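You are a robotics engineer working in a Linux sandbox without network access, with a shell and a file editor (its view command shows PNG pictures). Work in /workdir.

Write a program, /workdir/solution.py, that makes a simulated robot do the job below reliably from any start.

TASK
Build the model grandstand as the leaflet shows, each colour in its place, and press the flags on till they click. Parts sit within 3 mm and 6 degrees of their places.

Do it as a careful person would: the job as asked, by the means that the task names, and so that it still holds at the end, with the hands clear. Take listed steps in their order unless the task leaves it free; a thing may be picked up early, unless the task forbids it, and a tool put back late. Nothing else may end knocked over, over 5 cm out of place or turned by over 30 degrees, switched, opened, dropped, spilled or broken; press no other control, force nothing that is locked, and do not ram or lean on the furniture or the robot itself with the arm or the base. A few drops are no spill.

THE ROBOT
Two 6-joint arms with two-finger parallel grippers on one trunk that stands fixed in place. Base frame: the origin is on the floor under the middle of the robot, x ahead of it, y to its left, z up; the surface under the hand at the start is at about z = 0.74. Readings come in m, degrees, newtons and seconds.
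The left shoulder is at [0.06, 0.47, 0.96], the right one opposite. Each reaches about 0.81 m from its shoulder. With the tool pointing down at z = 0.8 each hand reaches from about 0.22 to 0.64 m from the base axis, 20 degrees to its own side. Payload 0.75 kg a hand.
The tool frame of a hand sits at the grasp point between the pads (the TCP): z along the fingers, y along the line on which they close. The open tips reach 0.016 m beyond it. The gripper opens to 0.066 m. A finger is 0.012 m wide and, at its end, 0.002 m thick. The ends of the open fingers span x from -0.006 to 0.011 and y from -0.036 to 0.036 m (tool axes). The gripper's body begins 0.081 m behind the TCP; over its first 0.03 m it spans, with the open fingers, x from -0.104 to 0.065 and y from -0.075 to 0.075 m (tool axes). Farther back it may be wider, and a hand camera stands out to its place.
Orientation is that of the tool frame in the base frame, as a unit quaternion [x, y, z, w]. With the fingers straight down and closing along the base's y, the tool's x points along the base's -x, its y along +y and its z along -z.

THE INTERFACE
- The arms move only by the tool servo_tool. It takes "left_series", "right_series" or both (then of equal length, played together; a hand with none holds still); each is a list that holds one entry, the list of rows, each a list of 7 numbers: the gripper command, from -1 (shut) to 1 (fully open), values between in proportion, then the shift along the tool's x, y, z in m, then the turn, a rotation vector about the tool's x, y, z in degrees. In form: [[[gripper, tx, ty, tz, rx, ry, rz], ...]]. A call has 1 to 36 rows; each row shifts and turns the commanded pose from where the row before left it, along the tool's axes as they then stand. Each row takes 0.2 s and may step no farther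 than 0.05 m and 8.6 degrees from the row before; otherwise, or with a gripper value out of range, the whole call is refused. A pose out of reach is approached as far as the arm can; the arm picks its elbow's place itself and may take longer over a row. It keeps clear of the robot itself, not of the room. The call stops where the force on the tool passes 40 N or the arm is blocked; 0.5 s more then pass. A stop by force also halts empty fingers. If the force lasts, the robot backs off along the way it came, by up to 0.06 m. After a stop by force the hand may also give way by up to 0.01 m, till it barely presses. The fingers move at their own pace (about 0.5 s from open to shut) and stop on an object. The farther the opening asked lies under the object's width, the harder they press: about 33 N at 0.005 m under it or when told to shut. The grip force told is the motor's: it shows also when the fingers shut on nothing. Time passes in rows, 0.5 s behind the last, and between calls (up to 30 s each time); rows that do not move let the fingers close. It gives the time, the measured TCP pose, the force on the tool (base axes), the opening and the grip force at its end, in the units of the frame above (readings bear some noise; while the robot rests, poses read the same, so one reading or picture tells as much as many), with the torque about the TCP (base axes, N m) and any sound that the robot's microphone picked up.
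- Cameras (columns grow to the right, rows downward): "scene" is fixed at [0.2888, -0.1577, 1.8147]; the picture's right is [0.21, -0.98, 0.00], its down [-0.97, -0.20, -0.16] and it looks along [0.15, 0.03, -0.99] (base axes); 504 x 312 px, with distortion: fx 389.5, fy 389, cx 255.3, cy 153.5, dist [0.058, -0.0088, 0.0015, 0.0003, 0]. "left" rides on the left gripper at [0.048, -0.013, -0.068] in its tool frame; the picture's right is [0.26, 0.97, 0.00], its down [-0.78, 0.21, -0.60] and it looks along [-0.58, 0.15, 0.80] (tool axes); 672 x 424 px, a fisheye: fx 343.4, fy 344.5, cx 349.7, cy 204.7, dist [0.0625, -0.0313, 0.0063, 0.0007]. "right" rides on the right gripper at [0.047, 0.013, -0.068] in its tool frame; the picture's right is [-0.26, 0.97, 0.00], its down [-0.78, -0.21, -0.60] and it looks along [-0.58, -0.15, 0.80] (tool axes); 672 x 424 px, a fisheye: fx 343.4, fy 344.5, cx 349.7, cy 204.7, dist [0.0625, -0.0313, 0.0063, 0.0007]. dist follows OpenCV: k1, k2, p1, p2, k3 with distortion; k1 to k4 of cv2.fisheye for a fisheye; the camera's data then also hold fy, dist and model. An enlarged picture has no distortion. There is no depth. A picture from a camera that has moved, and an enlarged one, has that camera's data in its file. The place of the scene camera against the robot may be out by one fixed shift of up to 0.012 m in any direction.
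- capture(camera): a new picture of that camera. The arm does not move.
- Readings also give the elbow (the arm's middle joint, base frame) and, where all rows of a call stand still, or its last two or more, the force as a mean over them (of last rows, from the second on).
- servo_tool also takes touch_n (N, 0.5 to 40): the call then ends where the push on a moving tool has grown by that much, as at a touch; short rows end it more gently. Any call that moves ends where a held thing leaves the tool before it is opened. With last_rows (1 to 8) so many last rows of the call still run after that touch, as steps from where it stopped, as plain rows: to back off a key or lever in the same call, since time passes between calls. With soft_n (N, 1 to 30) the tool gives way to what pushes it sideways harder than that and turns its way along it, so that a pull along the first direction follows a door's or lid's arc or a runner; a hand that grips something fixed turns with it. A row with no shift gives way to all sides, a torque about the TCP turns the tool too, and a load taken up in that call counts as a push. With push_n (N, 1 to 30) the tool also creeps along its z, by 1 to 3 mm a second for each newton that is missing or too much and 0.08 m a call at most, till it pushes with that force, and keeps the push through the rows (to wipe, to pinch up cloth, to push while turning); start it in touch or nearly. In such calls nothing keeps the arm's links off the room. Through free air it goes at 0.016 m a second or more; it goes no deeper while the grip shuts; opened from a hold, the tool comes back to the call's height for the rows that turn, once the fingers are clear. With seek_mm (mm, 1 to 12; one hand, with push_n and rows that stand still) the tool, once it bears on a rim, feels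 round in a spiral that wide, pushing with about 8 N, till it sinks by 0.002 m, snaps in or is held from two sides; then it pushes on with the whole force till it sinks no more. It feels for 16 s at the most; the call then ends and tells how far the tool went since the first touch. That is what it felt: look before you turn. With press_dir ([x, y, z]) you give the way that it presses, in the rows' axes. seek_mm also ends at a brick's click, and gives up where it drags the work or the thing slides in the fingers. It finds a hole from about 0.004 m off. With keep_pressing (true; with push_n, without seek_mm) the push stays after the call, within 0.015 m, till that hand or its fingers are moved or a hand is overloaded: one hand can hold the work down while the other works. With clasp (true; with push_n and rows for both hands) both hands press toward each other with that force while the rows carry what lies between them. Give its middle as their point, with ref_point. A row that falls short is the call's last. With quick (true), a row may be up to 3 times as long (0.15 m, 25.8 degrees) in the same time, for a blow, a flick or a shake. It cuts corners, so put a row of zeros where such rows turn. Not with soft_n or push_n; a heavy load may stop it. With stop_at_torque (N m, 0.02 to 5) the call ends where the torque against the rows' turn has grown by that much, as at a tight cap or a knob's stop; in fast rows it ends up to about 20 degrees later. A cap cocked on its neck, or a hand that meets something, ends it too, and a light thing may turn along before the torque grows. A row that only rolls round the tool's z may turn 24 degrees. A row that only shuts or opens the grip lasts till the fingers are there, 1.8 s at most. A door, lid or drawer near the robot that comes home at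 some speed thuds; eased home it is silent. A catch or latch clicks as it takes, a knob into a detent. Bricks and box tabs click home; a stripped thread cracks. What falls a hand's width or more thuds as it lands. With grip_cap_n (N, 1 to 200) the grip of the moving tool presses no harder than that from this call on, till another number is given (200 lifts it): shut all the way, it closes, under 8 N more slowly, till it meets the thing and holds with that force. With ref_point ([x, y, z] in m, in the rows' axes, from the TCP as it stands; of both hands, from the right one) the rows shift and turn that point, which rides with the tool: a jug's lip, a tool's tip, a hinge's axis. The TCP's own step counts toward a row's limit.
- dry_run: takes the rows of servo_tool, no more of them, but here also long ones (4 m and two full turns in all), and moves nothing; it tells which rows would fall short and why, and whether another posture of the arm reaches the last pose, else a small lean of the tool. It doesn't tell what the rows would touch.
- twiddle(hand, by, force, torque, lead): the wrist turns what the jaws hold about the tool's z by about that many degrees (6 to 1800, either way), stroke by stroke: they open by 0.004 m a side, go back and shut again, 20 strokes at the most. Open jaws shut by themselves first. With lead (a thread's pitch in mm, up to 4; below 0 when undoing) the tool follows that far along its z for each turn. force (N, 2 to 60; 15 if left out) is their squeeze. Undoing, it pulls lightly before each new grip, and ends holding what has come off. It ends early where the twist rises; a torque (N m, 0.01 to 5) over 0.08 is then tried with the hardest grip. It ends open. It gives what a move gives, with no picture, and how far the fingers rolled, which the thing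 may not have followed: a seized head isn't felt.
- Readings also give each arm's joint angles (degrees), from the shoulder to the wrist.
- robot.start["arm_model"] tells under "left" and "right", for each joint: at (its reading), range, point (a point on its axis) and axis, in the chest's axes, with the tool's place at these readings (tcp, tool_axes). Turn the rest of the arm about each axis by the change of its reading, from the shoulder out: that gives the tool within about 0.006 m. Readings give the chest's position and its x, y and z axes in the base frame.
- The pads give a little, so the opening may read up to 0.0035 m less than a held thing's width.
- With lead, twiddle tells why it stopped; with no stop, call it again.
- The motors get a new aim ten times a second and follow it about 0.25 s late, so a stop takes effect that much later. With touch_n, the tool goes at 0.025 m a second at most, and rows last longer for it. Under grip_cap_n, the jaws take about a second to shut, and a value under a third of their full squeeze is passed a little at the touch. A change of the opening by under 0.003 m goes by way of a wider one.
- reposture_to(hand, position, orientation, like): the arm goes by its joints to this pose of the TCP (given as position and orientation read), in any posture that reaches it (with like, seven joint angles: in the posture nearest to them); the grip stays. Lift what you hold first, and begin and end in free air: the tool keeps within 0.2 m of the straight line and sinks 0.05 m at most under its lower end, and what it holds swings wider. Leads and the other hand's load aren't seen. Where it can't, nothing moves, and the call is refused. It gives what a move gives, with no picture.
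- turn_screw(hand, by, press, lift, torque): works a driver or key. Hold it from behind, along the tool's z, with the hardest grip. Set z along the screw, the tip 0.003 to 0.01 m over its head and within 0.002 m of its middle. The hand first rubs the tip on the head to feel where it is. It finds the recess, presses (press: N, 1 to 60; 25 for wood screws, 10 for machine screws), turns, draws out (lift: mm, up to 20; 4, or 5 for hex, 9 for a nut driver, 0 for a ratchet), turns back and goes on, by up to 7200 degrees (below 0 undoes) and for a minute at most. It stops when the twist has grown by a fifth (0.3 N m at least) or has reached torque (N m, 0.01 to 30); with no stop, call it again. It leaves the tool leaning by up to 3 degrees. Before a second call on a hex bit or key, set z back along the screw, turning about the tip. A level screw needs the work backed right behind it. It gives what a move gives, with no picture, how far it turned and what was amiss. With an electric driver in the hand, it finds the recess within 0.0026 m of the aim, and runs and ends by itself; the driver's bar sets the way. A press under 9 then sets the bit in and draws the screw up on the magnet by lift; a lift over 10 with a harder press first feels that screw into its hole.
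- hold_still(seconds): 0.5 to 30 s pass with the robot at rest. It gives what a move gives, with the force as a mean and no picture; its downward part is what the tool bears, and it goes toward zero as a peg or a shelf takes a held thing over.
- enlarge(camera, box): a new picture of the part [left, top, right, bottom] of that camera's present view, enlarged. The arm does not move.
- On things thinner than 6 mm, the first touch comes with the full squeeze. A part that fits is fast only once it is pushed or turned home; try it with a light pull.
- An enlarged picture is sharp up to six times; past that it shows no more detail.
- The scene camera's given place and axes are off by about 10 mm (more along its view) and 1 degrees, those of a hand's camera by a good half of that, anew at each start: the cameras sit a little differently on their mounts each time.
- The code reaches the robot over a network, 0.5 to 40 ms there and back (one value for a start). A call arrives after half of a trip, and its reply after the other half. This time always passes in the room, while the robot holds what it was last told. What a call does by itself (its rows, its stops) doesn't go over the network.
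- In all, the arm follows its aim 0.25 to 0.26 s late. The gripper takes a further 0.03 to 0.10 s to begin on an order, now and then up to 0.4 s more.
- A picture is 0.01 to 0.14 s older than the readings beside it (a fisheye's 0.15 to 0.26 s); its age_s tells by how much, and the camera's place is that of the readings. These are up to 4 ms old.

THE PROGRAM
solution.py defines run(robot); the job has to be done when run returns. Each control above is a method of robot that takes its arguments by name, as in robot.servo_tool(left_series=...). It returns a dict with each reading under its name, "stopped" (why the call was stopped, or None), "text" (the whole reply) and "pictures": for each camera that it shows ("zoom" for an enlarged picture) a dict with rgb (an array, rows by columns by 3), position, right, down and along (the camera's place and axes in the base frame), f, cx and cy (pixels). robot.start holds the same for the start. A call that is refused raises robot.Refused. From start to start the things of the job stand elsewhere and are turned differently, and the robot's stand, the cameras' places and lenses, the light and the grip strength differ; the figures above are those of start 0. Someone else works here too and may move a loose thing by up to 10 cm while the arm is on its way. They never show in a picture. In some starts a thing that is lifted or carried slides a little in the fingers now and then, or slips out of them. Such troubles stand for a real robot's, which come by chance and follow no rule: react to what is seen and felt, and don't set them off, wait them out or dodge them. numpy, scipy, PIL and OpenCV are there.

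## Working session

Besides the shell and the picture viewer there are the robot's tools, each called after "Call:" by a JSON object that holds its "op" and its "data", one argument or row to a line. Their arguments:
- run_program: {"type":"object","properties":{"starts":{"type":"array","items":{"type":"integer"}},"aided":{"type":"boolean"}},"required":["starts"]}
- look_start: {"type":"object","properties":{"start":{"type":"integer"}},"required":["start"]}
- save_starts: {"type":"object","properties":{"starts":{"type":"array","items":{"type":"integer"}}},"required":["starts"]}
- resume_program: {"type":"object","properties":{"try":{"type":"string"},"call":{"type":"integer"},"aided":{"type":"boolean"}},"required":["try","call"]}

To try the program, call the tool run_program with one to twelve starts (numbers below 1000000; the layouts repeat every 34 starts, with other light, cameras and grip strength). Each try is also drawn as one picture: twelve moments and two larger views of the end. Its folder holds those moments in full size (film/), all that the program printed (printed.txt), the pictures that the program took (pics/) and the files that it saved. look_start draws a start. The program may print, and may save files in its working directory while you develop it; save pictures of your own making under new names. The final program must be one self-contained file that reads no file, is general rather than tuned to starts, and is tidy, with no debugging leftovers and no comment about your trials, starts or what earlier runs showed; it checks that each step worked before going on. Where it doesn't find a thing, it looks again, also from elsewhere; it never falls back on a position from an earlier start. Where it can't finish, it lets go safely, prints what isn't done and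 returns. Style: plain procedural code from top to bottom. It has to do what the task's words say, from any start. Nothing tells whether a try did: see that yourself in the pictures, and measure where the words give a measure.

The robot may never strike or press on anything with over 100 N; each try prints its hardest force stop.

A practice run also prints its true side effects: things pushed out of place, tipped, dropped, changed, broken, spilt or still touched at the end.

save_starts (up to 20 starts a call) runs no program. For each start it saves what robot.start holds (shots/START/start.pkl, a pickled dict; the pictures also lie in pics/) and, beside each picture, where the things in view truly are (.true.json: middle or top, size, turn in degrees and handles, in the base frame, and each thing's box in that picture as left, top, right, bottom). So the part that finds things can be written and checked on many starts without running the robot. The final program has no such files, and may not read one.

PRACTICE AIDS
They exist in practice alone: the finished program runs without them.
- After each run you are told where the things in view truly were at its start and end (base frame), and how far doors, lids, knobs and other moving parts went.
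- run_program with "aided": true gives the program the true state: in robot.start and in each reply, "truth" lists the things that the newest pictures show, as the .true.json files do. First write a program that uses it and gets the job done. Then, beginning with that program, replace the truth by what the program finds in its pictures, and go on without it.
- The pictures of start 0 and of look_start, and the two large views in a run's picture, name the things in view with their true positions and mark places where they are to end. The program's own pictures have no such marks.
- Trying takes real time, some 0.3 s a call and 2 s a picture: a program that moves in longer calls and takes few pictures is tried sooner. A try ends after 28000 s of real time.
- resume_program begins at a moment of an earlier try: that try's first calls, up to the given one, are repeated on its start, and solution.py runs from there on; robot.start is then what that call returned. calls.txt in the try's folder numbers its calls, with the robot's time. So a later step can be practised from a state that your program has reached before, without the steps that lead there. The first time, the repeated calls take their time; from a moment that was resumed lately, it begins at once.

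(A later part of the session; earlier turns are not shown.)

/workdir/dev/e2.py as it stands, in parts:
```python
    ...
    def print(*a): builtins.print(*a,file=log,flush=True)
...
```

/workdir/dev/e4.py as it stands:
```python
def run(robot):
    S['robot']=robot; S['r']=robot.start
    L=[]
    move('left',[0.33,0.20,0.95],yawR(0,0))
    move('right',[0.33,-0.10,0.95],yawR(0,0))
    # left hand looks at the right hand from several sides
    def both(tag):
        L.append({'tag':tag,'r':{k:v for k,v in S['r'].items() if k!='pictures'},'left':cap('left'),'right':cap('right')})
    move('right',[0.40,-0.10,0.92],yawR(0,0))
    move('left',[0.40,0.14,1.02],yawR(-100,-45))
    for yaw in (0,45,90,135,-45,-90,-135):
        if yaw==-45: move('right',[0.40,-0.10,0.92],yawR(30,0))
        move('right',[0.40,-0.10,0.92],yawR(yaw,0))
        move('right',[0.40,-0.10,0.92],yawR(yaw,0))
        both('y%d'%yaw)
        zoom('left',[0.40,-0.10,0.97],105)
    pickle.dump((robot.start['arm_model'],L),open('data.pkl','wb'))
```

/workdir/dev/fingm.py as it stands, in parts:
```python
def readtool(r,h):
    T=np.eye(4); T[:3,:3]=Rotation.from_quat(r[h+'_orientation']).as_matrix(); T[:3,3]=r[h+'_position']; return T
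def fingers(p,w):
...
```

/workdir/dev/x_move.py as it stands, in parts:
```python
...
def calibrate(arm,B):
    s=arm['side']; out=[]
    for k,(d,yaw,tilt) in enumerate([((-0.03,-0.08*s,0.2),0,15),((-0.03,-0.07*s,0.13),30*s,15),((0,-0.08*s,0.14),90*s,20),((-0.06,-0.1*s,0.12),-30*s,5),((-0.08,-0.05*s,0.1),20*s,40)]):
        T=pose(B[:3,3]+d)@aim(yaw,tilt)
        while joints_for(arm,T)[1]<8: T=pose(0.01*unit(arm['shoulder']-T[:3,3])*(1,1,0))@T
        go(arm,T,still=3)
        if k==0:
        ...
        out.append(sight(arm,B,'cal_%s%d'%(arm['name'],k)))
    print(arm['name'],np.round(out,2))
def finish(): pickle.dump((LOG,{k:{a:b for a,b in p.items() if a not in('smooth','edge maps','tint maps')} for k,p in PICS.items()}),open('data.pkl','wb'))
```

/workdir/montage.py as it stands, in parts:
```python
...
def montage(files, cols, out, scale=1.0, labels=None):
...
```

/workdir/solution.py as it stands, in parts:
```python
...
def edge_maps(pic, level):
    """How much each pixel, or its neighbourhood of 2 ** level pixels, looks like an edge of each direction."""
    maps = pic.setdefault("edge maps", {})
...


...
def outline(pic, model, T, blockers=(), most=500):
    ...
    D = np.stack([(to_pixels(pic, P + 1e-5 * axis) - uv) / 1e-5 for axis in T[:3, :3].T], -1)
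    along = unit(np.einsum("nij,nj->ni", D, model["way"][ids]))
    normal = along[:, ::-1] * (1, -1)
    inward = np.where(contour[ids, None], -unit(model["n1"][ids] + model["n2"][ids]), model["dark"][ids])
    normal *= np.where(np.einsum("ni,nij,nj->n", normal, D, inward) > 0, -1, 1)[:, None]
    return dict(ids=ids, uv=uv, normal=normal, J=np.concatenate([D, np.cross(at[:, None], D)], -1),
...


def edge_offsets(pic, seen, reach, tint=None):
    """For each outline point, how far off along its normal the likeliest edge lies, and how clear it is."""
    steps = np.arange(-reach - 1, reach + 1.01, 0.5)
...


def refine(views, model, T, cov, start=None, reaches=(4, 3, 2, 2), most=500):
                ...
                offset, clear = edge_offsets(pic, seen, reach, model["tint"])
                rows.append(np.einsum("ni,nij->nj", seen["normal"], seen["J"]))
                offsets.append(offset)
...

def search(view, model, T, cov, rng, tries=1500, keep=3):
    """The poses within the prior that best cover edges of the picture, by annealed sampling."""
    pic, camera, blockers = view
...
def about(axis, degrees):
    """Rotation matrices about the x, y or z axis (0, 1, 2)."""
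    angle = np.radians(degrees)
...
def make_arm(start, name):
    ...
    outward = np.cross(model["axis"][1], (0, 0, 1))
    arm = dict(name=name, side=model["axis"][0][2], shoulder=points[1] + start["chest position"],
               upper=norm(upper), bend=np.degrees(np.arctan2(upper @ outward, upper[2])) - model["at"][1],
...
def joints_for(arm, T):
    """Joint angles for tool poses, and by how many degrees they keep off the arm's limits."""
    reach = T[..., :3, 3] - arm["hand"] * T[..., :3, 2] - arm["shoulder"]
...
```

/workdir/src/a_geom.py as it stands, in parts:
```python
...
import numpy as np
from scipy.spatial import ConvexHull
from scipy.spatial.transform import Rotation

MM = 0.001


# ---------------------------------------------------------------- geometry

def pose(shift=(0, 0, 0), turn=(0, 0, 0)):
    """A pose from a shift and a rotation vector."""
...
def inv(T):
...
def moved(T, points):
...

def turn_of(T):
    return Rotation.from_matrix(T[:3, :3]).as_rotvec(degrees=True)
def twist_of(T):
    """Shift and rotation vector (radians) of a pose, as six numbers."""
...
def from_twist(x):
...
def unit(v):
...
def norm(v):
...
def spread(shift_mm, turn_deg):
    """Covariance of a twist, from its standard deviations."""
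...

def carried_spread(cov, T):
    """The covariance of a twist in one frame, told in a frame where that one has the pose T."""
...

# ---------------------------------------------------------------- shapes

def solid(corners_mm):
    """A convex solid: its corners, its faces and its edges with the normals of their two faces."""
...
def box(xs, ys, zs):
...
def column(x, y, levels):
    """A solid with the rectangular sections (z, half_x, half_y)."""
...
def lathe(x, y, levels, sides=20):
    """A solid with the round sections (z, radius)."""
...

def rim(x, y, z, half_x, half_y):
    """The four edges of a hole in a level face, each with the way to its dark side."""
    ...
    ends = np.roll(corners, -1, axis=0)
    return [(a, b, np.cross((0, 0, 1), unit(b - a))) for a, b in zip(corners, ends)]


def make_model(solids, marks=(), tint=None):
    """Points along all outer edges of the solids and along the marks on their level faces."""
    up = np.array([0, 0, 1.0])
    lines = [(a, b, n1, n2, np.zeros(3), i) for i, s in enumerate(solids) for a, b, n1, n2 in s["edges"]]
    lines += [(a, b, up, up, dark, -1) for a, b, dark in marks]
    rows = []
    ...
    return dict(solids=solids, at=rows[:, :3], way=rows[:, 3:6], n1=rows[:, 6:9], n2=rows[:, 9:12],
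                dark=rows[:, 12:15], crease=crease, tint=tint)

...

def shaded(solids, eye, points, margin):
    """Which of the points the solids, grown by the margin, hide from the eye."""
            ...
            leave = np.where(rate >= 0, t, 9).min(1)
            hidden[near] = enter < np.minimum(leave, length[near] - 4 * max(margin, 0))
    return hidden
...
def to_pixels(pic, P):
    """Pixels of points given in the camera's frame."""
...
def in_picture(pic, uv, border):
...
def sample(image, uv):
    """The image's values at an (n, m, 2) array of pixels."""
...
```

View /tmp/m.png

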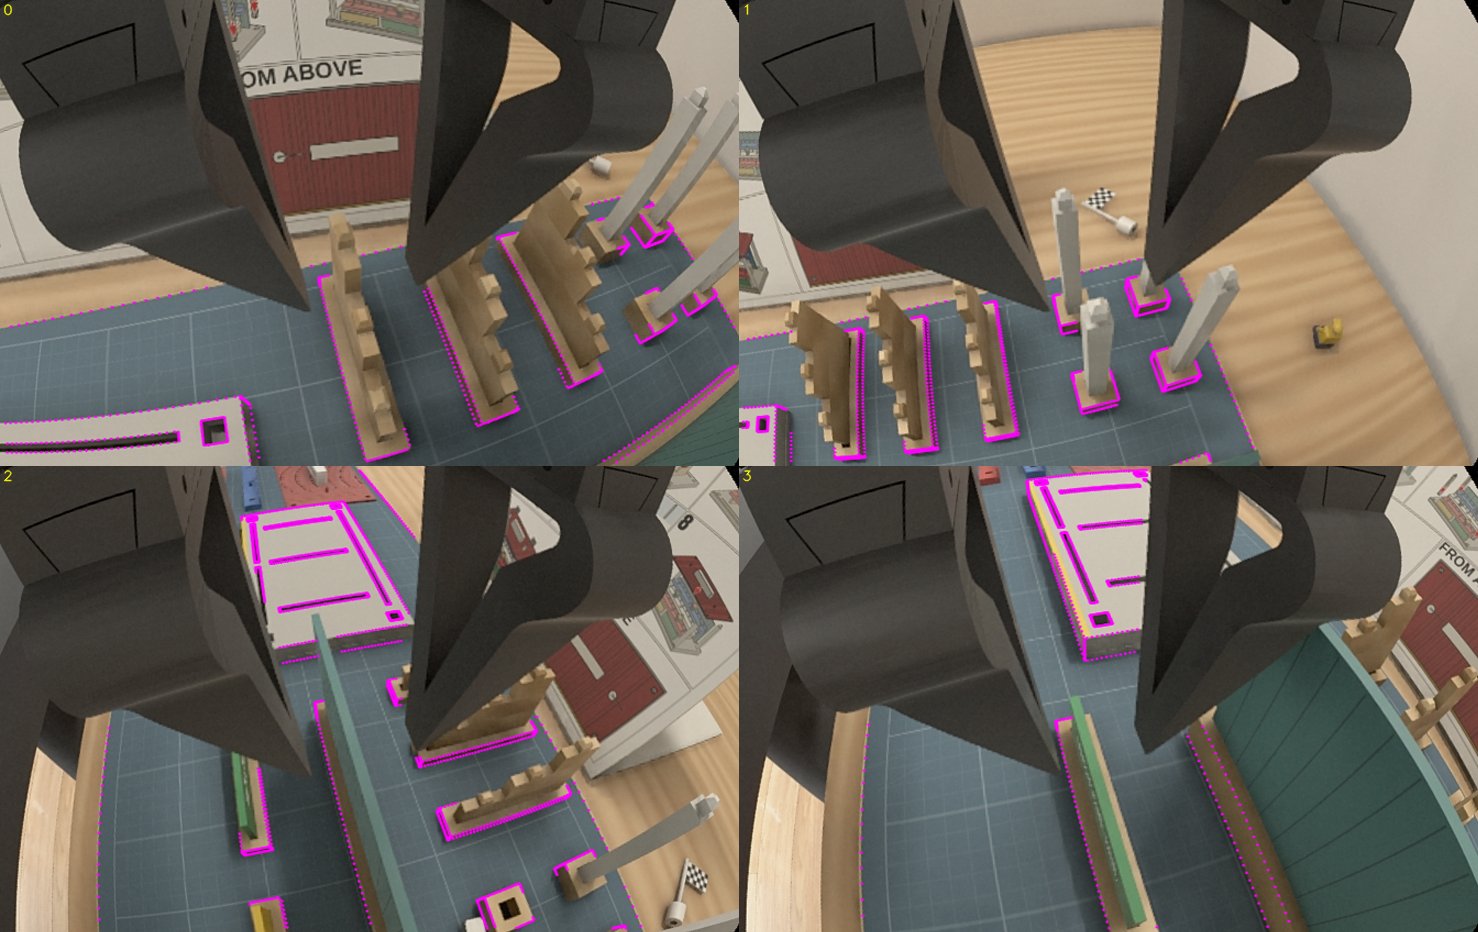

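```bash
cd /workdir; mkdir -p old; cp -r src old/src0; cp -r dev old/dev0; python - <<'E'
s=open('src/a_geom.py').read()
s=s.replace("from scipy.spatial import ConvexHull","from scipy.linalg import block_diag\nfrom scipy.spatial import ConvexHull")
s=s.replace("MM = 0.001\n","MM = 0.001\nUP = np.array([0.0, 0.0, 1.0])\nRANDOM = np.random.default_rng(0)\n")
s=s.replace('''def turn_of(T):''','''def swept(Ts, points):
    """The points as each of many poses carries them."""
    return points @ np.swapaxes(Ts[:, :3, :3], 1, 2) + Ts[:, None, :3, 3]


def raised(T, height):
    T = np.array(T)
    T[..., 2, 3] += height
    return T


def turn_of(T):''')
a=s.index('def carried_spread'); b=s.index('# ---------------------------------------------------------------- shapes')
s=s[:a]+'''def adjoint(T):
    """Carries a twist from the frame with the pose T into the frame around it."""
    A = np.zeros((6, 6))
    A[:3, :3] = A[3:, 3:] = T[:3, :3]
    A[:3, 3:] = np.cross(T[:3, 3], T[:3, :3].T).T
    return A


def need(condition, trouble):
    if not condition:
        raise RuntimeError(trouble)


'''+s[b:]
s=s.replace('''def rim(x, y, z''','''def loft(*sections):
    """A solid through the rectangles (z, xs, ys)."""
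    return solid([(x, y, z) for z, xs, ys in sections for x in xs for y in ys])


def rounded(cores, radius):
    """The hull of balls around the cores."""
    ball = unit([d for d in itertools.product((-1, 0, 1), repeat=3) if any(d)])
    return solid((np.array(cores)[:, None] + radius * ball).reshape(-1, 3))


def pebble(xs, ys, zs, radius):
    return rounded(list(itertools.product(*[(min(v) + radius, max(v) - radius) for v in (xs, ys, zs)])), radius)


def placed(s, T, margin=0.0):
    """The solid at a pose, grown by a margin."""
    normals = s["planes"][:, :3] @ T[:3, :3].T
    return dict(corners=moved(T, s["corners"]), middle=moved(T, s["middle"]), radius=s["radius"] + 2 * margin,
                planes=np.c_[normals, s["planes"][:, 3] - normals @ T[:3, 3] - margin])


def skin_of(s, step):
    """Points all over the solid's surface, corners first, about a step apart."""
    points = [s["corners"]]
    points += [np.linspace(a, b, int(np.ceil(norm(b - a) / step)) + 1) for a, b, _, _ in s["edges"]]
    for face in s["corners"][ConvexHull(s["corners"]).simplices]:
        n = int(3 * np.linalg.norm(face - face[[1, 2, 0]], axis=1).max() / step) + 1
        points.append(np.array([(i, j, n - i - j) for i in range(n) for j in range(n - i)]) @ face / n)
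    left, kept = np.concatenate(points), []
    while len(left):
        kept.append(left[0])
        left = left[np.linalg.norm(left - left[0], axis=1) > (0.4 if len(kept) <= len(s["corners"]) else 0.8) * step]
    return np.array(kept)


def rim(x, y, z''')
s=s.replace("def make_model(solids, marks=(), tint=None):","def make_model(solids, marks=()):").replace("    up = np.array([0, 0, 1.0])\n","").replace("(a, b, up, up, dark, -1)","(a, b, UP, UP, dark, -1)").replace("crease=crease, tint=tint)","crease=crease)").replace("np.cross((0, 0, 1), unit(b - a))","np.cross(UP, unit(b - a))")
s=s.replace('def shaded(solids, eye, points, margin):','def shaded(solids, eye, points, margin=0.0):')
s=s.replace("np.minimum(leave, length[near] - 4 * max(margin, 0))","np.minimum(leave, length[near])")
open('src/a_geom.py','w').write(s)
E
cat > src/b_fit.py <<'E'


# ---------------------------------------------------------------- fitting models to pictures

WAYS = 12


def smooth(pic):
    if "smooth" not in pic:
        pic["smooth"] = cv2.GaussianBlur(pic["rgb"].astype(np.float32), (0, 0), 0.8)
    return pic["smooth"]


def edge_maps(pic, level):
    """How much each pixel, or its neighbourhood of 2 ** level pixels, looks like an edge of each direction."""
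    maps = pic.setdefault("edge maps", {})
    if not maps:
        image = cv2.GaussianBlur(smooth(pic), (0, 0), 0.7)
        gx, gy = cv2.Sobel(image, -1, 1, 0, scale=0.125), cv2.Sobel(image, -1, 0, 1, scale=0.125)
        ones = np.ones((1, 3), np.float32)
        xx, yy, xy = cv2.transform(gx * gx, ones), cv2.transform(gy * gy, ones), cv2.transform(gx * gy, ones)
        size, angle = cv2.cartToPolar(xx - yy, 2 * xy)
        size = size / (size + np.float32(30))
        cos, sin = size * np.cos(angle), size * np.sin(angle)
        full = []
        for k in range(WAYS):
            c, s = np.float32(np.cos(2 * np.pi * k / WAYS)), np.float32(np.sin(2 * np.pi * k / WAYS))
            full.append(np.clip((cos * c + sin * s - 0.6 * size) * 640, 0, 255).astype(np.uint8))
        maps[0] = np.array(full)
    if level not in maps:
        finer = edge_maps(pic, level - 1)
        wide = [cv2.addWeighted(cv2.dilate(m, np.ones((3, 3), np.uint8)), 0.6, m, 0.4, 0) for m in finer]
        maps[level] = np.array([cv2.pyrDown(m) for m in wide])
    return maps[level]


def darkness(pic, level=0):
    maps = pic.setdefault("dark maps", {})
    if level not in maps:
        maps[level] = cv2.pyrDown(darkness(pic, level - 1)) if level else np.clip(np.log(110 / (smooth(pic).max(-1) + 5)), 0, 1)
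    return maps[level]


def visible_edges(view, model, T, most):
    """The edge points that show in the view (picture, camera pose, solids in the way) if the model has the pose T."""
    pic, camera, blockers = view
    eye = moved(inv(T), camera[:3, 3])
    to_eye = unit(eye - model["at"])
    f1, f2 = np.sum(to_eye * model["n1"], 1), np.sum(to_eye * model["n2"], 1)
    contour = (f1 > 0) != (f2 > 0)
    P = moved(inv(camera) @ T, model["at"])
    shows = contour | (model["crease"] & (np.minimum(f1, f2) > 0.12))
    shows &= (P[:, 2] > 0.01) & in_picture(pic, to_pixels(pic, P), 3) & (np.abs(np.sum(to_eye * model["way"], 1)) < 0.97)
    ids = np.flatnonzero(shows)
    ids = ids[np.linspace(0, len(ids) - 1, min(len(ids), 3 * most)).astype(int)]
    ids = ids[~shaded(model["solids"], eye, model["at"][ids], -0.1 * MM)]
    ids = ids[~shaded(blockers, camera[:3, 3], moved(T, model["at"][ids] + 1.5 * MM * to_eye[ids]))]
    ids = ids[np.linspace(0, len(ids) - 1, min(len(ids), most)).astype(int)]
    return ids, contour[ids]


def outline(view, model, T, ids, contour):
    """The pixels of edge points, their outward normals, and how they move with a twist of the model."""
    pic, M = view[0], inv(view[1]) @ T
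    at = model["at"][ids]
    P = moved(M, at)
    uv = to_pixels(pic, P)
    D = np.stack([(to_pixels(pic, P + 1e-5 * axis) - uv) / 1e-5 for axis in M[:3, :3].T], -1)
    normal = unit(np.einsum("nij,nj->ni", D, model["way"][ids]))[:, ::-1] * (1, -1)
    inward = np.where(contour[:, None], -unit(model["n1"][ids] + model["n2"][ids]), model["dark"][ids])
    normal *= np.where(np.einsum("ni,nij,nj->n", normal, D, inward) > 0, -1, 1)[:, None]
    return dict(uv=uv, normal=normal, J=np.concatenate([D, np.cross(at[:, None], D)], -1),
                signed=model["dark"][ids].any(1), noise=np.hypot(0.45, 0.1 * MM * pic["f"] / np.linalg.norm(P, axis=1)))


def edge_offsets(pic, seen, reach, black):
    """For each outline point, how far off along its normal the likeliest edge lies, and how clear it is."""
    steps = np.arange(-reach - 1, reach + 1.01, 0.5)
    line = seen["uv"][:, None] + steps[:, None] * seen["normal"][:, None]
    side = (seen["normal"][:, ::-1] * (1, -1))[:, None]
    profile = sum(sample(smooth(pic), line + k * side) for k in (-1.2, 0, 1.2)) / 3
    change = profile[:, 2:] - profile[:, :-2]
    size = np.where(seen["signed"][:, None] & (change.sum(-1) < 0), 0, np.linalg.norm(change, axis=-1))
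    if black:
        dark = sample(darkness(pic), line)
        size *= np.clip(0.5 + 10 * (dark[:, :-2] - dark[:, 2:]), 0.1, 1)
    before, middle, after = size[:, :-2], size[:, 1:-1], size[:, 2:]
    clear = middle ** 2 / (middle ** 2 + 40) * (middle >= before) * (middle > after)
    merit = clear * np.sqrt(middle / (size.max(1, keepdims=True) + 1e-6)) * np.exp(-(steps[2:-2] / reach) ** 2)
    best = merit.argmax(1)
    pick = np.arange(len(best)), best
    shift = 0.25 * (before[pick] - after[pick]) / np.minimum(before[pick] - 2 * middle[pick] + after[pick], -1e-6)
    return steps[2:-2][best] + np.clip(shift, -0.25, 0.25), clear[pick]


def refine(view, model, T, cov, now, reaches, most):
    """Draws the model from the pose `now` onto the nearest edges; T and cov are what was believed before."""
    ids, contour = visible_edges(view, model, now, most)
    if len(ids) < 12:
        return dict(pose=T, cov=cov, score=0.0, count=len(ids), strain=0.0)
    prior = np.linalg.inv(cov)
    for reach in reaches:
        seen = outline(view, model, now, ids, contour)
        reach = round(reach * max(1, np.median(seen["noise"]) / 0.7))
        offset, clear = edge_offsets(view[0], seen, reach, "black" in model)
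        J = np.einsum("ni,nij->nj", seen["normal"], seen["J"])
        gap, x = twist_of(inv(now) @ T), np.zeros(6)
        share = min(0.5, 40 / len(ids)) / seen["noise"] ** 2
        for width in reach * np.array([1, 0.7, 0.5, 0.35, 0.35]):
            w = clear * share / (1 + ((offset - J @ x) / width) ** 2) ** 2
            info = J.T @ (J * w[:, None]) + prior
            x = np.linalg.solve(info, J.T @ (w * offset) + prior @ gap)
        now = now @ from_twist(x)
    match = clear * np.exp(-((offset - J @ x) / (2.2 * seen["noise"])) ** 2)
    gap = twist_of(inv(now) @ T)
    return dict(pose=now, cov=np.linalg.inv(info), score=match.mean(), count=len(ids), strain=gap @ prior @ gap)


def search(view, model, T, cov, tries=1500, keep=3):
    """The poses within the prior that best cover edges of the picture, by annealed sampling."""
    ids, contour = visible_edges(view, model, T, 160)
    if len(ids) < 12:
        return []
    pic, seen, root = view[0], outline(view, model, T, ids, contour), np.linalg.cholesky(cov)
    G = (seen["J"] @ root).reshape(-1, 6)
    gains, axes = np.linalg.eigh(G.T @ G / len(ids))
    gains = np.sqrt(np.maximum(gains, 1e-9))
    if gains.max() < 0.7:
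        return []
    root, G = root @ axes, (G @ axes).astype(np.float32)
    way = np.round(np.arctan2(seen["normal"][:, 1], seen["normal"][:, 0]) / np.pi * WAYS).astype(int) % WAYS
    Z = RANDOM.normal(size=(2 * tries, 6))
    for stage, level in enumerate(np.repeat(np.arange(int(np.clip(np.log2(gains.max() / 2), 0, 3)), -1, -1), 2)):
        if stage:
            Z = Z[RANDOM.choice(len(Z), tries, p=chance)]
            Z = Z + RANDOM.normal(size=Z.shape) * np.minimum(2.0 ** level / gains, 0.5) * RANDOM.uniform(0.1, 1, (tries, 1))
        maps = edge_maps(pic, level)
        uv = ((Z.astype(np.float32) @ G.T).reshape(len(Z), -1, 2) + seen["uv"].astype(np.float32)) / 2 ** level
        u, v = np.moveaxis(np.clip((uv + 0.5).astype(int), 0, np.array(maps.shape[:0:-1]) - 1), -1, 0)
        merit = maps[way, v, u].mean(1) / 255 - 0.004 * np.sum(Z * Z, 1)
        if "black" in model:
            dark, out = darkness(pic, level), 1.5 * seen["normal"]
            merit += 2 * (sample(dark, uv - out) - sample(dark, uv + out)).mean(1)
        chance = 1 / (np.argsort(np.argsort(-merit)) + 0.02 * tries) ** 2
        chance /= chance.sum()
    found = []
    for z in Z[np.argsort(-merit)[:tries // 2]]:
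        if len(found) < keep and all(norm((z - other) * gains) > 3 for other in found):
            found.append(z)
    return [T @ from_twist(root @ z) for z in found]


def fit(view, model, T, cov):
    """The pose of the model, known roughly as T with the covariance cov, that best matches the view."""
    rough = [refine(view, model, T, cov, start, (4, 2), 200) for start in [T] + search(view, model, T, cov)]
    best = max(rough, key=lambda r: r["score"] - 0.003 * r["strain"])
    return refine(view, model, T, cov, best["pose"], (3, 2, 2), 500)
E
cat > src/c_arm.py <<'E'


# ---------------------------------------------------------------- the arms

def about(axis, degrees):
    """Rotation matrices about the x, y or z axis (0, 1, 2)."""
    angle = np.radians(degrees)
    R = np.zeros(np.shape(angle) + (3, 3))
    i, j = (axis + 1) % 3, (axis + 2) % 3
    R[..., axis, axis] = 1
    R[..., i, i] = R[..., j, j] = np.cos(angle)
    R[..., j, i], R[..., i, j] = np.sin(angle), -np.sin(angle)
    return R


def poses(rotations, shifts):
    T = np.zeros(np.broadcast_shapes(rotations.shape[:-2], np.shape(shifts)[:-1]) + (4, 4))
    T[..., :3, :3], T[..., :3, 3], T[..., 3, 3] = rotations, shifts, 1
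    return T


def tool_reading(reply, name):
    return poses(Rotation.from_quat(reply[name + "_orientation"]).as_matrix(), reply[name + "_position"])


def camera_reading(pic):
    return poses(Rotation.from_matrix(np.c_[pic["right"], pic["down"], pic["along"]]).as_matrix(), pic["position"])


def arm_build(start, name):
    """The lengths and limits of an arm."""
    model = start["arm_model"][name]
    points = np.array(model["point"] + [model["tcp"]])
    upper = points[3] - points[1]
    outward = np.cross(model["axis"][1], UP)
    return dict(name=name, side=model["axis"][0][2], shoulder=points[1] + start["chest position"],
                upper=norm(upper), bend=np.degrees(np.arctan2(upper @ outward, upper[2])) - model["at"][1],
                fore=norm(points[5] - points[3]), stem=norm(points[7] - points[5]),
                limits=np.delete(model["range"], 2, axis=0))


def forward(arm, q):
    """Tool poses, elbows, wrists and the axes of the four loaded joints, for joint angles."""
    q = np.asarray(q, float) * (arm["side"], 1, 1, arm["side"], 1, arm["side"])
    waist = about(2, q[..., 0])
    fore = waist @ about(1, q[..., 1] + q[..., 2])
    rolled = fore @ about(2, q[..., 3])
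    tool = rolled @ about(1, q[..., 4]) @ about(2, q[..., 5])
    elbow = arm["shoulder"] + arm["upper"] * (waist @ about(1, q[..., 1] + arm["bend"]))[..., 2]
    wrist = elbow + arm["fore"] * fore[..., 2]
    axes = waist[..., 1], waist[..., 1], arm["side"] * fore[..., 2], rolled[..., 1]
    return poses(tool, wrist + arm["stem"] * tool[..., 2]), elbow, wrist, axes


def joints_for(arm, T):
    """Joint angles for tool poses, and by how many degrees they keep off the arm's limits."""
    reach = T[..., :3, 3] - arm["stem"] * T[..., :3, 2] - arm["shoulder"]
    out, far = np.hypot(reach[..., 0], reach[..., 1]), np.linalg.norm(reach, axis=-1)
    a, b = arm["upper"], arm["fore"]
    waist = np.degrees(np.arctan2(reach[..., 1], reach[..., 0]))
    line = np.degrees(np.arctan2(out, reach[..., 2]))
    upper = line - np.degrees(np.arccos(np.clip((a * a + far * far - b * b) / (2 * a * far), -1, 1)))
    fore = line + np.degrees(np.arccos(np.clip((b * b + far * far - a * a) / (2 * b * far), -1, 1)))
    R = np.swapaxes(about(2, waist) @ about(1, fore), -1, -2) @ T[..., :3, :3]
    roll = np.degrees(np.arctan2(R[..., 1, 2], R[..., 0, 2]))
    pitch = np.degrees(np.arccos(np.clip(R[..., 2, 2], -1, 1)))
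    spin = np.degrees(np.arctan2(R[..., 2, 1], -R[..., 2, 0]))
    side, lift = arm["side"], upper - arm["bend"]
    q = np.stack([side * waist, lift, fore - lift, side * roll, pitch, side * spin], -1)
    room = np.minimum(q - arm["limits"][:, 0], arm["limits"][:, 1] - q).min(-1) - 4
    return q, np.minimum.reduce([room, fore - upper - 14, pitch - 12, 110 - np.abs(roll), (out - 0.15) * 200])


def joint_errors(arm, q, errors):
    """By how much the joints truly stand off their readings: an offset, and a sag under the arm's weight."""
    T, elbow, wrist, axes = forward(arm, q)
    levers = (wrist - arm["shoulder"]) / 0.4, (wrist - elbow) / 0.3, T[..., :3, 2], T[..., :3, 2]
    sag = np.zeros(np.shape(q))
    sag[..., 1:5] = errors[9:] * np.stack([np.cross(lever, axis)[..., 2] for lever, axis in zip(levers, axes)], -1)
    return errors[3:9] + sag


def true_tool(arm, errors):
    """Where the tool truly is, if the arm has these errors: a shift of its root (3), offsets (6) and sags (4)."""
    return pose(errors[:3]) @ forward(arm, arm["joints"] + joint_errors(arm, arm["joints"], errors))[0]


def readings_for(arm, T):
    """The joint readings at which the tool truly has the poses T."""
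    q = joints_for(arm, pose(-arm["errors"][:3]) @ T @ inv(arm["hand"]["local"]))[0]
    return q - joint_errors(arm, q - joint_errors(arm, q, arm["errors"]), arm["errors"])


def droop(arm, q):
    """How far the commands must lie off the joints to bear the arm's weight."""
    out = np.zeros(np.shape(q))
    out[..., 1] = -1.2 * np.sin(np.radians(q[..., 1] + arm["bend"]))
    out[..., 2] = -0.5 * np.sin(np.radians(q[..., 1] + q[..., 2]))
    return out
E
cat > src/d_parts.py <<'E'


# ---------------------------------------------------------------- the gripper (mm, tool axes)

PAD = np.array([3.2, 0, 12]) * MM
GAP = 4 * MM


@functools.cache
def gripper():
    """The shut gripper in pieces: each with its solid, the side to which it opens and the step of its skin."""
    pieces = []
    for side in (-1, 1):
        sections = [(z, xs, side * np.array(ys)) for z, xs, ys in (
            (16, (-1.7, 8.2), (0, 1.8)), (-2, (-8.2, 11.9), (1.7, 9.7)),
            (-38, (-21, 19), (5.2, 25.5)), (-75, (-27, 19.5), (8, 28.5)))]
        pieces += [(loft(*sections[k:k + 2]), side, step) for k, step in enumerate((4, 9, 14))]
        pieces.append((solid([(20 + 8.8 * np.cos(a), side * y, -50 + 8.8 * np.sin(a))
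                              for a in np.arange(6) * np.pi / 3 for y in (6, 26)]), side, 14))
    body = (box((-34, 27), (-77, 77), (-100, -73)), box((27, 62), (-28, 28), (-115, -70)),
            box((-105, -34), (-30, 30), (-145, -81)), box((-38, 38), (-42, 42), (-240, -100)))
    return pieces + [(piece, 0, step) for piece, step in zip(body, (22, 22, 24, 34))]


@functools.cache
def gripper_skin():
    """Points on the shut gripper, the side to which each opens and the room that each needs."""
    rows = [np.r_[point, side, (0.4 * step - 1.2) * MM] for piece, side, step in gripper() for point in skin_of(piece, step * MM)]
    rows = np.array(rows)
    return rows[:, :3], rows[:, 3], rows[:, 4]


def finger_tips(width):
    """The outline of the finger tips, by which a camera finds its place on the hand."""
    half = width / 2 / MM
    model = make_model([loft((16, (-1.7, 8.2), side * (half + np.array([0, 1.8]))),
                             (-20, (-14.5, 15.4), side * (half + np.array([3.5, 17.6])))) for side in (-1, 1)])
    keep = model["at"][:, 2] > -16 * MM
    model = {key: value if key == "solids" else value[keep] for key, value in model.items()}
    return dict(model, crease=np.zeros(keep.sum(), bool), black=True)


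# ---------------------------------------------------------------- the kit (mm; x to the back, y to the left)

MAT, TABLE = -17.7, -23.7
SLOTS = (-80, 0, 80)
CORNERS = ((53, 113), (-53, 113), (53, -113), (-53, -113))
FRAME_STANDS = ((75, -180), (75, -232), (75, -284))
POST_STANDS = ((45, -345), (100, -345), (45, -397), (100, -397))
WALL_STAND = (-20, -290)
BOARD_STANDS = ((-82, -355), (-82, -220))
FRAME_SINK, WALL_SINK, BOARD_SINK, POST_SINK = 8, 14, 8, 14


def kit_shape():
    """The mat with the base plate and the stands of the parts; the origin is the middle of the plate's top."""
    stands = [(at, 45.3, 9.4, 7.4) for at in FRAME_STANDS] + [(at, 11.3, 11.3, 13.5) for at in POST_STANDS]
    stands += [(WALL_STAND, 8.3, 103.5, 19.5)] + [(at, 8.4, 52.4, 7.4) for at in BOARD_STANDS]
    solids = [box((-66, 66), (-126, 126), (MAT, 0)), box((-193, 133), (-428, 428), (TABLE, MAT - 0.15))]
    solids += [column(*at, [(z, half_x, half_y) for z in (MAT, MAT + height)]) for at, half_x, half_y, height in stands]
    marks = [edge for y in SLOTS for edge in rim(0, y, 0, 39.2, 3.2)] + rim(53, 0, 0, 2.2, 97.2)
    marks += [edge for y in (-51, 51) for edge in rim(-53, y, 0, 2.2, 46.2)]
    marks += [edge for x, y in CORNERS for edge in rim(x, y, 0, 5.2, 5.2)]
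    pegs = [column(-145, y, [(MAT, 3, 3), (MAT + 9, 3, 3)]) for y in (-335, -385)]
    return dict(make_model(solids, marks), bulk=solids + pegs)


def room_solids():
    """The table, the wall at its right end and the leaflet behind the mat, around the kit's origin."""
    return [box((-225, 480), (-600, 600), (TABLE - 40, TABLE)), box((-900, 900), (-800, -603), (-100, 900)),
            loft((TABLE, (140, 400), (-210, 270)), (245, (250, 340), (-210, 270)))]


def part_shape(solids, marks, bulk, pinches, hold, sink, turns=(0,)):
    """A part: its edges; its bulk, as solids with their paints; its pinches, as (xs, ys, zs, axis that the
    fingers close along, turn about z); the best place to hold it with the distances that matter; how deep
    it sinks into its place; and the turns about z that leave it the same."""
    shape = dict(make_model(solids, marks), bulk=[s for s, _ in bulk], paints=[paint for _, paint in bulk],
                 pinches=pinches, hold=np.array(hold) * MM, sink=sink * MM, turns=turns)
    corners = np.concatenate([s["corners"] for s in shape["bulk"]])
    middle = (corners.min(0) + corners.max(0)) / 2
    radius = np.linalg.norm(corners - middle, axis=1).max()
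    skin = np.concatenate([skin_of(s, 3 * MM + radius / 12) for s in shape["bulk"]])
    return dict(shape, corners=corners, middle=middle, radius=radius, skin=skin, feet=corners[corners[:, 2] < 0.1 * MM])


def panel_shape(half_length, height, sink):
    faces = (-2, 2), (-half_length, half_length)
    panel = column(0, 0, [(0, 1, half_length - 1), (1.7, 2, half_length), (height, 2, half_length)])
    pinches = [(*faces, (sink + 2, height), 0, 0), (*faces, (0, height), 2, 0)]
    return part_shape([panel], [], [(box(*faces, (0, height)), "own")], pinches, ((0, 0, height - 12), (50, 40, 25)), sink)


def frame_shape():
    steps = ((-39, 28), (-13, 45), (13, 62))
    solids = [column(0, 0, [(0, 37.8, 1.8), (1.7, 39, 3), (28, 39, 3)]),
              box((-13, 39), (-3, 3), (28, 45)), box((13, 39), (-3, 3), (45, 62))]
    solids += [column(x + 13, 0, [(z, 4, 3), (z + 4.6, 4, 3), (z + 7, 2.4, 1.4)]) for x, z in steps]
    bulk = [(box((x, x + 26), (-3, 3), (0, z)), "own") for x, z in steps]
    bulk += [(box((x + 9, x + 17), (-3, 3), (z, z + 7)), "own") for x, z in steps]
    pinches = [((x, 39), (-3, 3), (10, z), 1, 0) for x, z in steps]
    pinches += [((x, x + 26), (-3, 3), (0, z + 7), 2, 0) for x, z in steps[:2]] + [((-13, 39), (-3, 3), (28, 45), 0, 0)]
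    return part_shape(solids, [], bulk, pinches, ((0, 0, 28), (25, 25, 25)), FRAME_SINK)


def row_shape(peg):
    plank = (-12, 12), (-100, 100), (0, 8.8)
    solids = [box(*plank), column(0, peg, [(8.8, 2.5, 2.5), (14.1, 2.5, 2.5), (15.8, 1.3, 1.3)])]
    solids += [column(10.6, y, [(8.8, 1.2, 8.7), (18.2, 1.2, 8.7), (19, 0.5, 8)]) for y in range(-90, 100, 20)]
    marks = [edge for y in SLOTS for edge in rim(0, y, 8.8, 4.45, 3.45)]
    bulk = [(box(*plank), "own"), (box((9.4, 12), (-99, 99), (8.8, 19)), "own"),
            (box((-2.5, 2.5), (peg - 2.5, peg + 2.5), (8.8, 16)), "own")]
    return part_shape(solids, marks, bulk, [((-12, 12), (-72, 72), (0, 8.8), 0, 0)], ((0, 0, 6), (50, 35, 10)), 7)


def figure_shape():
    hips, torso = ((-6, 6), (-7, 7), (0, 8.8)), ((-4.5, 5.5), (-7.5, 7.5), (8.7, 21.8))
    head = [(25.2 + 4.2 * np.sin(a), 4.2 * np.cos(a)) for a in np.radians((-60, -20, 15, 50, 80))]
    solids = [pebble(*hips, 1.3), pebble(*torso, 2.4), lathe(0, 0, head, 12), box((-6.6, -2), (-2.9, 2.9), (26.1, 26.8))]
    for side in (-1, 1):
        solids.append(pebble((-12, -4), (0.6 * side, 6.5 * side), (0.3, 6.3), 1.8))
        solids.append(rounded([(0, 6.4 * side, 18.7), (-7, 5 * side, 8.3)], 1.9))
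    bulk = [(box(*hips), "navy"), (box((-12, -6), (-6.5, 6.5), (0, 6.3)), "navy"), (box(*torso), "own"),
            (lathe(0, 0, [(21.8, 3), (25, 4), (28.5, 2.5)], 6), "own")]
    pinches = [(*torso, 1, 0), (*torso, 0, 0), (*hips, 1, 0)]
    return part_shape(solids, [], bulk, pinches, ((0.5, 0, 14), (8, 8, 8)), 7)


def post_shape():
    solids = [column(0, 0, [(0, 3.8, 3.8), (1.8, 5, 5), (112, 5, 5)]),
              column(0, 0, [(112, 3, 3), (116.5, 3, 3), (121, 1.15, 1.15)])]
    shaft = (-5, 5), (-5, 5), (30, 112)
    bulk = [(box((-5, 5), (-5, 5), (0, 112)), "own"), (box((-3, 3), (-3, 3), (112, 121)), "own")]
    pinches = [(*shaft, 0, 0), (*shaft, 1, 0)]
    return part_shape(solids, [], bulk, pinches, ((0, 0, 85), (5, 5, 60)), POST_SINK, (0, 90, 180, 270))


def roof_shape():
    plate, sign = box((-63, 63), (-124, 124), (0, 4)), ((-8, 8), (-48, 48), (4, 26))
    pins = [lathe(0, y, [(4, 2.5), (11.3, 2.5), (13.1, 1.3)], 12) for y in (-81, 81)]
    marks = [edge for x, y in CORNERS for edge in rim(x, y, 4, 3.5, 3.5)]
    bulk = [(plate, "own"), (box(*sign), "white")] + [(column(0, y, [(4, 2.5, 2.5), (13, 2.5, 2.5)]), "own") for y in (-81, 81)]
    return part_shape([plate, box(*sign)] + pins, marks, bulk, [(*sign, 0, 0)], ((0, 0, 12), (20, 20, 15)), 9, (0, 180))


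def flag_shape():
    cloth = box((-0.6, 0.6), (-25.6, -1.6), (37, 53))
    solids = [lathe(0, 0, [(0, 6.5), (12.9, 6.5)], 16), lathe(0, 0, [(12.9, 1.65), (54, 1.65)], 8), cloth]
    bulk = [(lathe(0, 0, [(0, 6.5), (13, 6.5)], 12), "own"), (box((-1.5, 1.5), (-1.5, 1.5), (13, 54)), "own"), (cloth, "chequer")]
    pinches = [((-6.5, 6.5), (-3.5, 3.5), (0, 13), 0, turn) for turn in range(0, 180, 15)]
    return part_shape(solids, [], bulk, pinches, ((0, 0, 7), (4, 4, 6)), 9)
E
cat > src/e_world.py <<'E'


# ---------------------------------------------------------------- what is believed about the world
# Every thing has a pose in its parent's frame. One Kalman filter holds the errors of all these poses and of the arms.

WOBBLE = spread(1.8, 0.45)
SNUG = spread(0.2, 0.5)


def add_thing(world, parent, local, cov, **fields):
    first = len(world["cov"])
    world["cov"] = block_diag(world["cov"], cov)
    thing = dict(parent=parent, local=local, slot=slice(first, first + len(cov)), gain=np.eye(6), **fields)
    world["things"].append(thing)
    return thing


def place(thing):
    return thing["local"] if thing["parent"] is None else place(thing["parent"]) @ thing["local"]


def levers(world, thing):
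    """The twist of a thing, in the robot's frame, per unit of each error."""
    H = np.zeros((6, len(world["cov"])))
    while thing is not None:
        H[:, thing["slot"]] = adjoint(place(thing)) @ thing["gain"]
        thing = thing["parent"]
    return H


def relative(world, thing, other):
    """The twist of a thing against another, in its own frame, per unit of each error."""
    return adjoint(inv(place(thing))) @ (levers(world, thing) - levers(world, other))


def loosen(world, thing, cov):
    world["cov"][thing["slot"], thing["slot"]] += cov


def assume(world, thing, parent, local, cov):
    """Gives a thing a new pose and forgets the old one."""
    thing.update(parent=parent, local=local)
    world["cov"][thing["slot"]] = world["cov"][:, thing["slot"]] = 0
    loosen(world, thing, cov)


def attach(world, thing, parent):
    """From now on the thing moves with another parent."""
    F = np.eye(len(world["cov"]))
    F[thing["slot"]] = relative(world, thing, parent)
    world["cov"] = F @ world["cov"] @ F.T
    thing.update(local=inv(place(parent)) @ place(thing), parent=parent)


def spread_about(frame, shift_mm, turn_deg):
    """The covariance of a thing's twist, from standard deviations in a frame that has a pose in the thing's."""
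    return adjoint(frame) @ spread(shift_mm, turn_deg) @ adjoint(frame).T


def locate(arm):
    """Sets the arm's pose, and how it depends on the arm's errors, from the joint readings."""
    arm["local"] = true_tool(arm, arm["errors"])
    steps = [inv(arm["local"]) @ true_tool(arm, arm["errors"] + step) for step in np.eye(13) * 1e-5]
    arm["gain"] = np.array([twist_of(step) for step in steps]).T / 1e-5


def note(world, arm, reply):
    """Takes in a reply. What the arm's errors don't explain about the hand's pose fades as it moves on."""
    before, hand = arm["local"], arm["hand"]
    arm["reading"] = tool_reading(reply, arm["name"])
    arm["joints"], arm["width"] = joints_for(arm, arm["reading"])[0], reply[arm["name"] + "_width"]
    locate(arm)
    step = inv(before) @ arm["local"]
    kept = np.exp(-norm(step[:3, 3]) / 0.25 - norm(turn_of(step)) / 60 - 0.002)
    hand["local"] = from_twist(kept * twist_of(hand["local"]))
    world["cov"][hand["slot"]] *= kept
    world["cov"][:, hand["slot"]] *= kept
    loosen(world, hand, (1 - kept ** 2) * WOBBLE)


def add_arm(world, start, name):
    cov = np.diag(np.r_[[0.005] * 3, 1.0, 1.5, 1.5, 2.5, 2.5, 4, [0.7] * 4] ** 2)
    arm = add_thing(world, None, tool_reading(start, name), cov, errors=np.zeros(13), trim=np.zeros(6), grip=1.0,
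                    held=None, **arm_build(start, name))
    arm["mount"] = inv(tool_reading(start, name)) @ camera_reading(start["pictures"][name])
    arm["hand"] = add_thing(world, arm, np.eye(4), WOBBLE)
    arm["camera"] = add_thing(world, arm["hand"], arm["mount"], spread((4, 4, 8), 0.6), white=np.zeros(2))
    note(world, arm, start)
    arm["command"] = forward(arm, arm["joints"] + droop(arm, arm["joints"]))[0]
    return arm


def add_parts(world):
    """The parts in the leaflet's order, each with its place, and with its stand where it has one."""
    kit, parts = world["kit"], []

    def add(name, shape, paint, support, goal, stand=None):
        local = pose(np.r_[stand or (0, 0), MAT] * MM)
        parts.append(add_thing(world, kit, local, spread((0.3, 0.3, 0.3), 1.0), name=name, shape=shape, paint=paint,
                               support=support, goal=pose(np.array(goal) * MM), known=bool(stand), built=False))
        return parts[-1]

    frame, figure, post, flag = frame_shape(), figure_shape(), post_shape(), flag_shape()
    for y, stand, name in zip(SLOTS[::-1], FRAME_STANDS, ("left", "middle", "right")):
        add(name + " frame", frame, "wood", kit, (0, y, -FRAME_SINK), stand)
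    pegs = (-40, 40, -20)
    rows = [add(paint + " row", row_shape(pegs[k]), paint, kit, (26 * k - 26, 0, 28 + 17 * k - FRAME_SINK))
            for k, paint in enumerate(("red", "white", "blue"))]
    for row, peg, paint in zip(rows, pegs, ("yellow", "green", "orange")):
        add(paint + " figure", figure, paint, row, (0, peg, 8.8))
    add("wall", panel_shape(97, 100, WALL_SINK), "teal", kit, (53, 0, -WALL_SINK), WALL_STAND)
    for paint, y, stand in zip(("yellow", "green"), (51, -51), BOARD_STANDS):
        add(paint + " board", panel_shape(46, 32, BOARD_SINK), paint, kit, (-53, y, -BOARD_SINK), stand)
    for corner, stand, name in zip(CORNERS, POST_STANDS, ("back left", "front left", "back right", "front right")):
        add(name + " post", post, "white", kit, (*corner, -POST_SINK), stand)
    roof = add("roof", roof_shape(), "red", kit, (0, 0, 112 - POST_SINK))
    for y, name in ((81, "left"), (-81, "right")):
        add(name + " flag", flag, "white", roof, (0, y, 4))
    return parts


def make_world(robot):
    world = dict(robot=robot, cov=np.zeros((0, 0)), things=[], room=room_solids(),
                 trunk=box((-150, 168), (-560, 560), (600, 890)), link=box((-38, 38), (-38, 38), (-30, 330)))
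    world["arms"] = [add_arm(world, robot.start, name) for name in ("left", "right")]
    world["kit"] = add_thing(world, None, pose((0, 0, 0.74 - TABLE * MM)), np.zeros((6, 6)),
                             name="kit", shape=kit_shape(), known=False)
    world["parts"] = add_parts(world)
    return world


def other_arm(world, arm):
    return world["arms"][arm is world["arms"][0]]


def gripper_solids(T, width, margin=0.0):
    return [placed(piece, T @ pose((0, side * width / 2, 0)), margin) for piece, side, _ in gripper()]


def arm_solids(world, arm, T, margin=0.0):
    """The gripper and the two links of an arm whose tool has the pose T."""
    _, elbow, wrist, axes = forward(arm, joints_for(arm, T)[0])
    solids = gripper_solids(T, arm["width"], margin)
    for a, b in ((arm["shoulder"], elbow), (elbow, wrist)):
        z = unit(b - a)
        solids.append(placed(world["link"], poses(np.c_[np.cross(axes[0], z), axes[0], z], a), margin))
    return solids


def obstacles(world, *without):
    """All that is known to stand around, the arms apart."""
    solids = [world["trunk"]]
    if world["kit"]["known"]:
        solids += [placed(s, place(world["kit"])) for s in world["room"]]
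        for thing in [world["kit"]] + world["parts"]:
            if thing["known"] and not any(thing is other for other in without):
                T = place(thing)
                solids += [placed(s, T) for s in thing["shape"]["bulk"]]
    return solids


# ---------------------------------------------------------------- looking

def take_picture(world, arm, point=None, half=None):
    """A picture by the arm's camera: whole, or enlarged to about `half` on all sides of a point."""
    if point is None:
        pic = world["robot"].capture(camera=arm["name"])["pictures"][arm["name"]]
    else:
        whole, P = world["robot"].start["pictures"][arm["name"]], moved(inv(place(arm["camera"])), point)
        size = np.array(whole["rgb"].shape[1::-1])
        half = np.clip(half / norm(P) * whole["f"], 45, size[1] / 2 - 1)
        middle = np.clip(to_pixels(whole, P), half, size - half)
        frame = [int(v) for v in np.r_[middle - half, middle + half]]
        pic = world["robot"].enlarge(camera=arm["name"], box=frame)["pictures"]["zoom"]
    return dict(pic, camera=arm["camera"], turn=inv(arm["reading"] @ arm["mount"]) @ camera_reading(pic))


def view_of(world, pic, thing):
    """The picture, its camera's pose, and what may hide the thing in it."""
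    blockers = obstacles(world, thing)
    for arm in world["arms"]:
        if pic["camera"] is arm["camera"]:
            blockers += gripper_solids(place(arm["hand"]), arm["width"], 0.7 * MM)[:8]
        else:
            blockers += arm_solids(world, arm, place(arm["hand"]), 1.5 * MM)
    return pic, place(pic["camera"]) @ pic["turn"], blockers


def match(world, thing, pic):
    """Fits the thing to the picture, within what is believed about its pose and the camera's."""
    H = relative(world, thing, pic["camera"])
    prior = H @ world["cov"] @ H.T + spread(0.04, 0.02)
    view = view_of(world, pic, thing)
    result = fit(view, thing["shape"], place(thing), prior)
    return dict(result, H=H, prior=prior, seen=inv(place(pic["camera"])) @ result["pose"])


def learn(world, thing, camera, result):
    """The Kalman update by a fit."""
    gain = world["cov"] @ result["H"].T @ np.linalg.inv(result["prior"])
    for _ in range(2):
        change = gain @ twist_of(inv(place(thing)) @ place(camera) @ result["seen"])
        for other in world["things"]:
            if "errors" in other:
                other["errors"] = other["errors"] + change[other["slot"]]
                locate(other)
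            else:
                other["local"] = other["local"] @ from_twist(change[other["slot"]])
    cov = world["cov"] - gain @ (result["prior"] - result["cov"]) @ gain.T
    world["cov"] = (cov + cov.T) / 2


def observe(world, thing, pic, doubt=None, doubted=None):
    """Measures a thing in a picture. If it fits badly, it is tried with more doubt about its pose, or about
    another thing's. Gives how well it fits, from 0 to 1, or None where too little of it shows."""
    result = match(world, thing, pic)
    if result["count"] < 30:
        return None
    if doubt is not None and (result["score"] < 0.6 or result["strain"] > 25):
        cov = world["cov"].copy()
        loosen(world, doubted or thing, doubt)
        again = match(world, thing, pic)
        if again["count"] >= 30 and again["score"] - 0.003 * again["strain"] > max(0.4, result["score"] - 0.003 * result["strain"] + 0.04):
            result = again
        else:
            world["cov"] = cov
    if result["score"] > 0.4:
        learn(world, thing, pic["camera"], result)
    return result["score"]


def observe_kit(world, pic):
    return observe(world, world["kit"], pic, spread(5, 1.2), pic["camera"]["parent"])


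def observe_fingers(world, arm, pic):
    """Finds the camera's place on the hand from the outline of the open fingers."""
    hand, camera = arm["hand"], arm["camera"]
    H = relative(world, hand, camera)
    prior = H @ world["cov"] @ H.T + spread((0.7, 0.2, 0.7), 0.2)
    result = fit((pic, place(camera) @ pic["turn"], []), finger_tips(arm["width"]), place(hand), prior)
    if result["score"] > 0.5:
        learn(world, hand, camera, dict(result, H=H, prior=prior, seen=inv(place(camera)) @ result["pose"]))
    return result["score"] > 0.5
E
cat > dev/env.py <<'E'
import os,sys,pickle,json,time,glob,types
os.environ['OMP_NUM_THREADS']='1'; os.environ['OPENBLAS_NUM_THREADS']='1'
for _f in sorted(glob.glob('/workdir/src/*.py')): exec(compile(open(_f).read(),_f,'exec'))
exec(open('/workdir/dev/tools.py').read())
np.set_printoptions(precision=2,suppress=True,linewidth=170)
E
cat > dev/tools.py <<'E'
sys.path.insert(0,'/workdir')
from montage import montage
def loadpic(run,idx,start=None):
    d=glob.glob('/workdir/runs/%03d_start%s'%(run,'*' if start is None else start))[0]
    f=glob.glob(d+'/pics/%03d_*.json'%idx)[0]
    c=json.load(open(f)); c={k:(np.array(v) if isinstance(v,list) else v) for k,v in c.items()}
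    c['rgb']=cv2.imread(f[:-4]+'png')[:,:,::-1].copy(); return c
def save(img,out='/tmp/m.png'): cv2.imwrite(out,np.ascontiguousarray(img[:,:,::-1]))
def tile(ims,cols,out='/tmp/m.png',scale=1.0,labels=None): montage([np.ascontiguousarray(i[:,:,::-1]) for i in ims],cols,out,scale,labels)
def draw(img,view,model,T,col=(255,0,255),sc=1,most=1500):
    ids,c=visible_edges(view,model,T,most)
    if len(ids):
        for u,v in outline(view,model,T,ids,c)['uv']: cv2.circle(img,(int(((u+.5)*sc-.5)*16),int(((v+.5)*sc-.5)*16)),10,col,-1,cv2.LINE_AA,4)
    return img
def big(pic,sc=1,gam=1):
    im=cv2.resize(pic['rgb'],None,fx=sc,fy=sc,interpolation=cv2.INTER_CUBIC)
    return im if gam==1 else (255*(im/255.)**gam).astype(np.uint8)
def rundata(run,start='*'): return pickle.load(open(glob.glob('/workdir/runs/%03d_start%s'%(run,start))[0]+'/data.pkl','rb'))
def tw(T): return twist_of(T)*np.r_[[1000]*3,[57.3]*3]
def truth(s):
    out={}
    for f in glob.glob('/workdir/shots/%d/pics/*.true.json'%s):
        for t in json.load(open(f))['things']: out[(t['name'],tuple(t['centre']))]=t
    return list(out.values())
def true_kit(s):
    fr=max([t['centre'] for t in truth(s) if 'frame' in t['name']],key=lambda c:c[1]); return pose([fr[0]-0.075,fr[1]+0.18,0.7637])
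def fake_world(s):
    return make_world(types.SimpleNamespace(start=pickle.load(open('/workdir/shots/%d/start.pkl'%s,'rb'))))
E
cat > /tmp/a.py <<'E'
exec(open('/workdir/dev/env.py').read())
t=time.time(); w=fake_world(0); print(time.time()-t,len(gripper_skin()[0]),time.time()-t,[len(skin_of(p,s*MM)) for p,_,s in gripper()])
for p in w['parts']: print(p['name'],len(p['shape']['at']),len(p['shape']['skin']),end='; ')
E
python /tmp/a.py
```

```text
0.6134510040283203 594 0.6439073085784912 [70, 63, 38, 16, 70, 63, 38, 16, 69, 34, 51, 66]
left frame 826 269; middle frame 826 269; right frame 826 269; red row 1924 171; white row 1924 171; blue row 1922 171; yellow figure 2159 150; green figure 2159 150; orange figure 2159 150; wall 536 208; yellow board 358 112; green board 358 112; back left post 440 78; front left post 440 78; back right post 440 78; front right post 440 78; roof 1218 269; left flag 718 93; right flag 718 93; 
```

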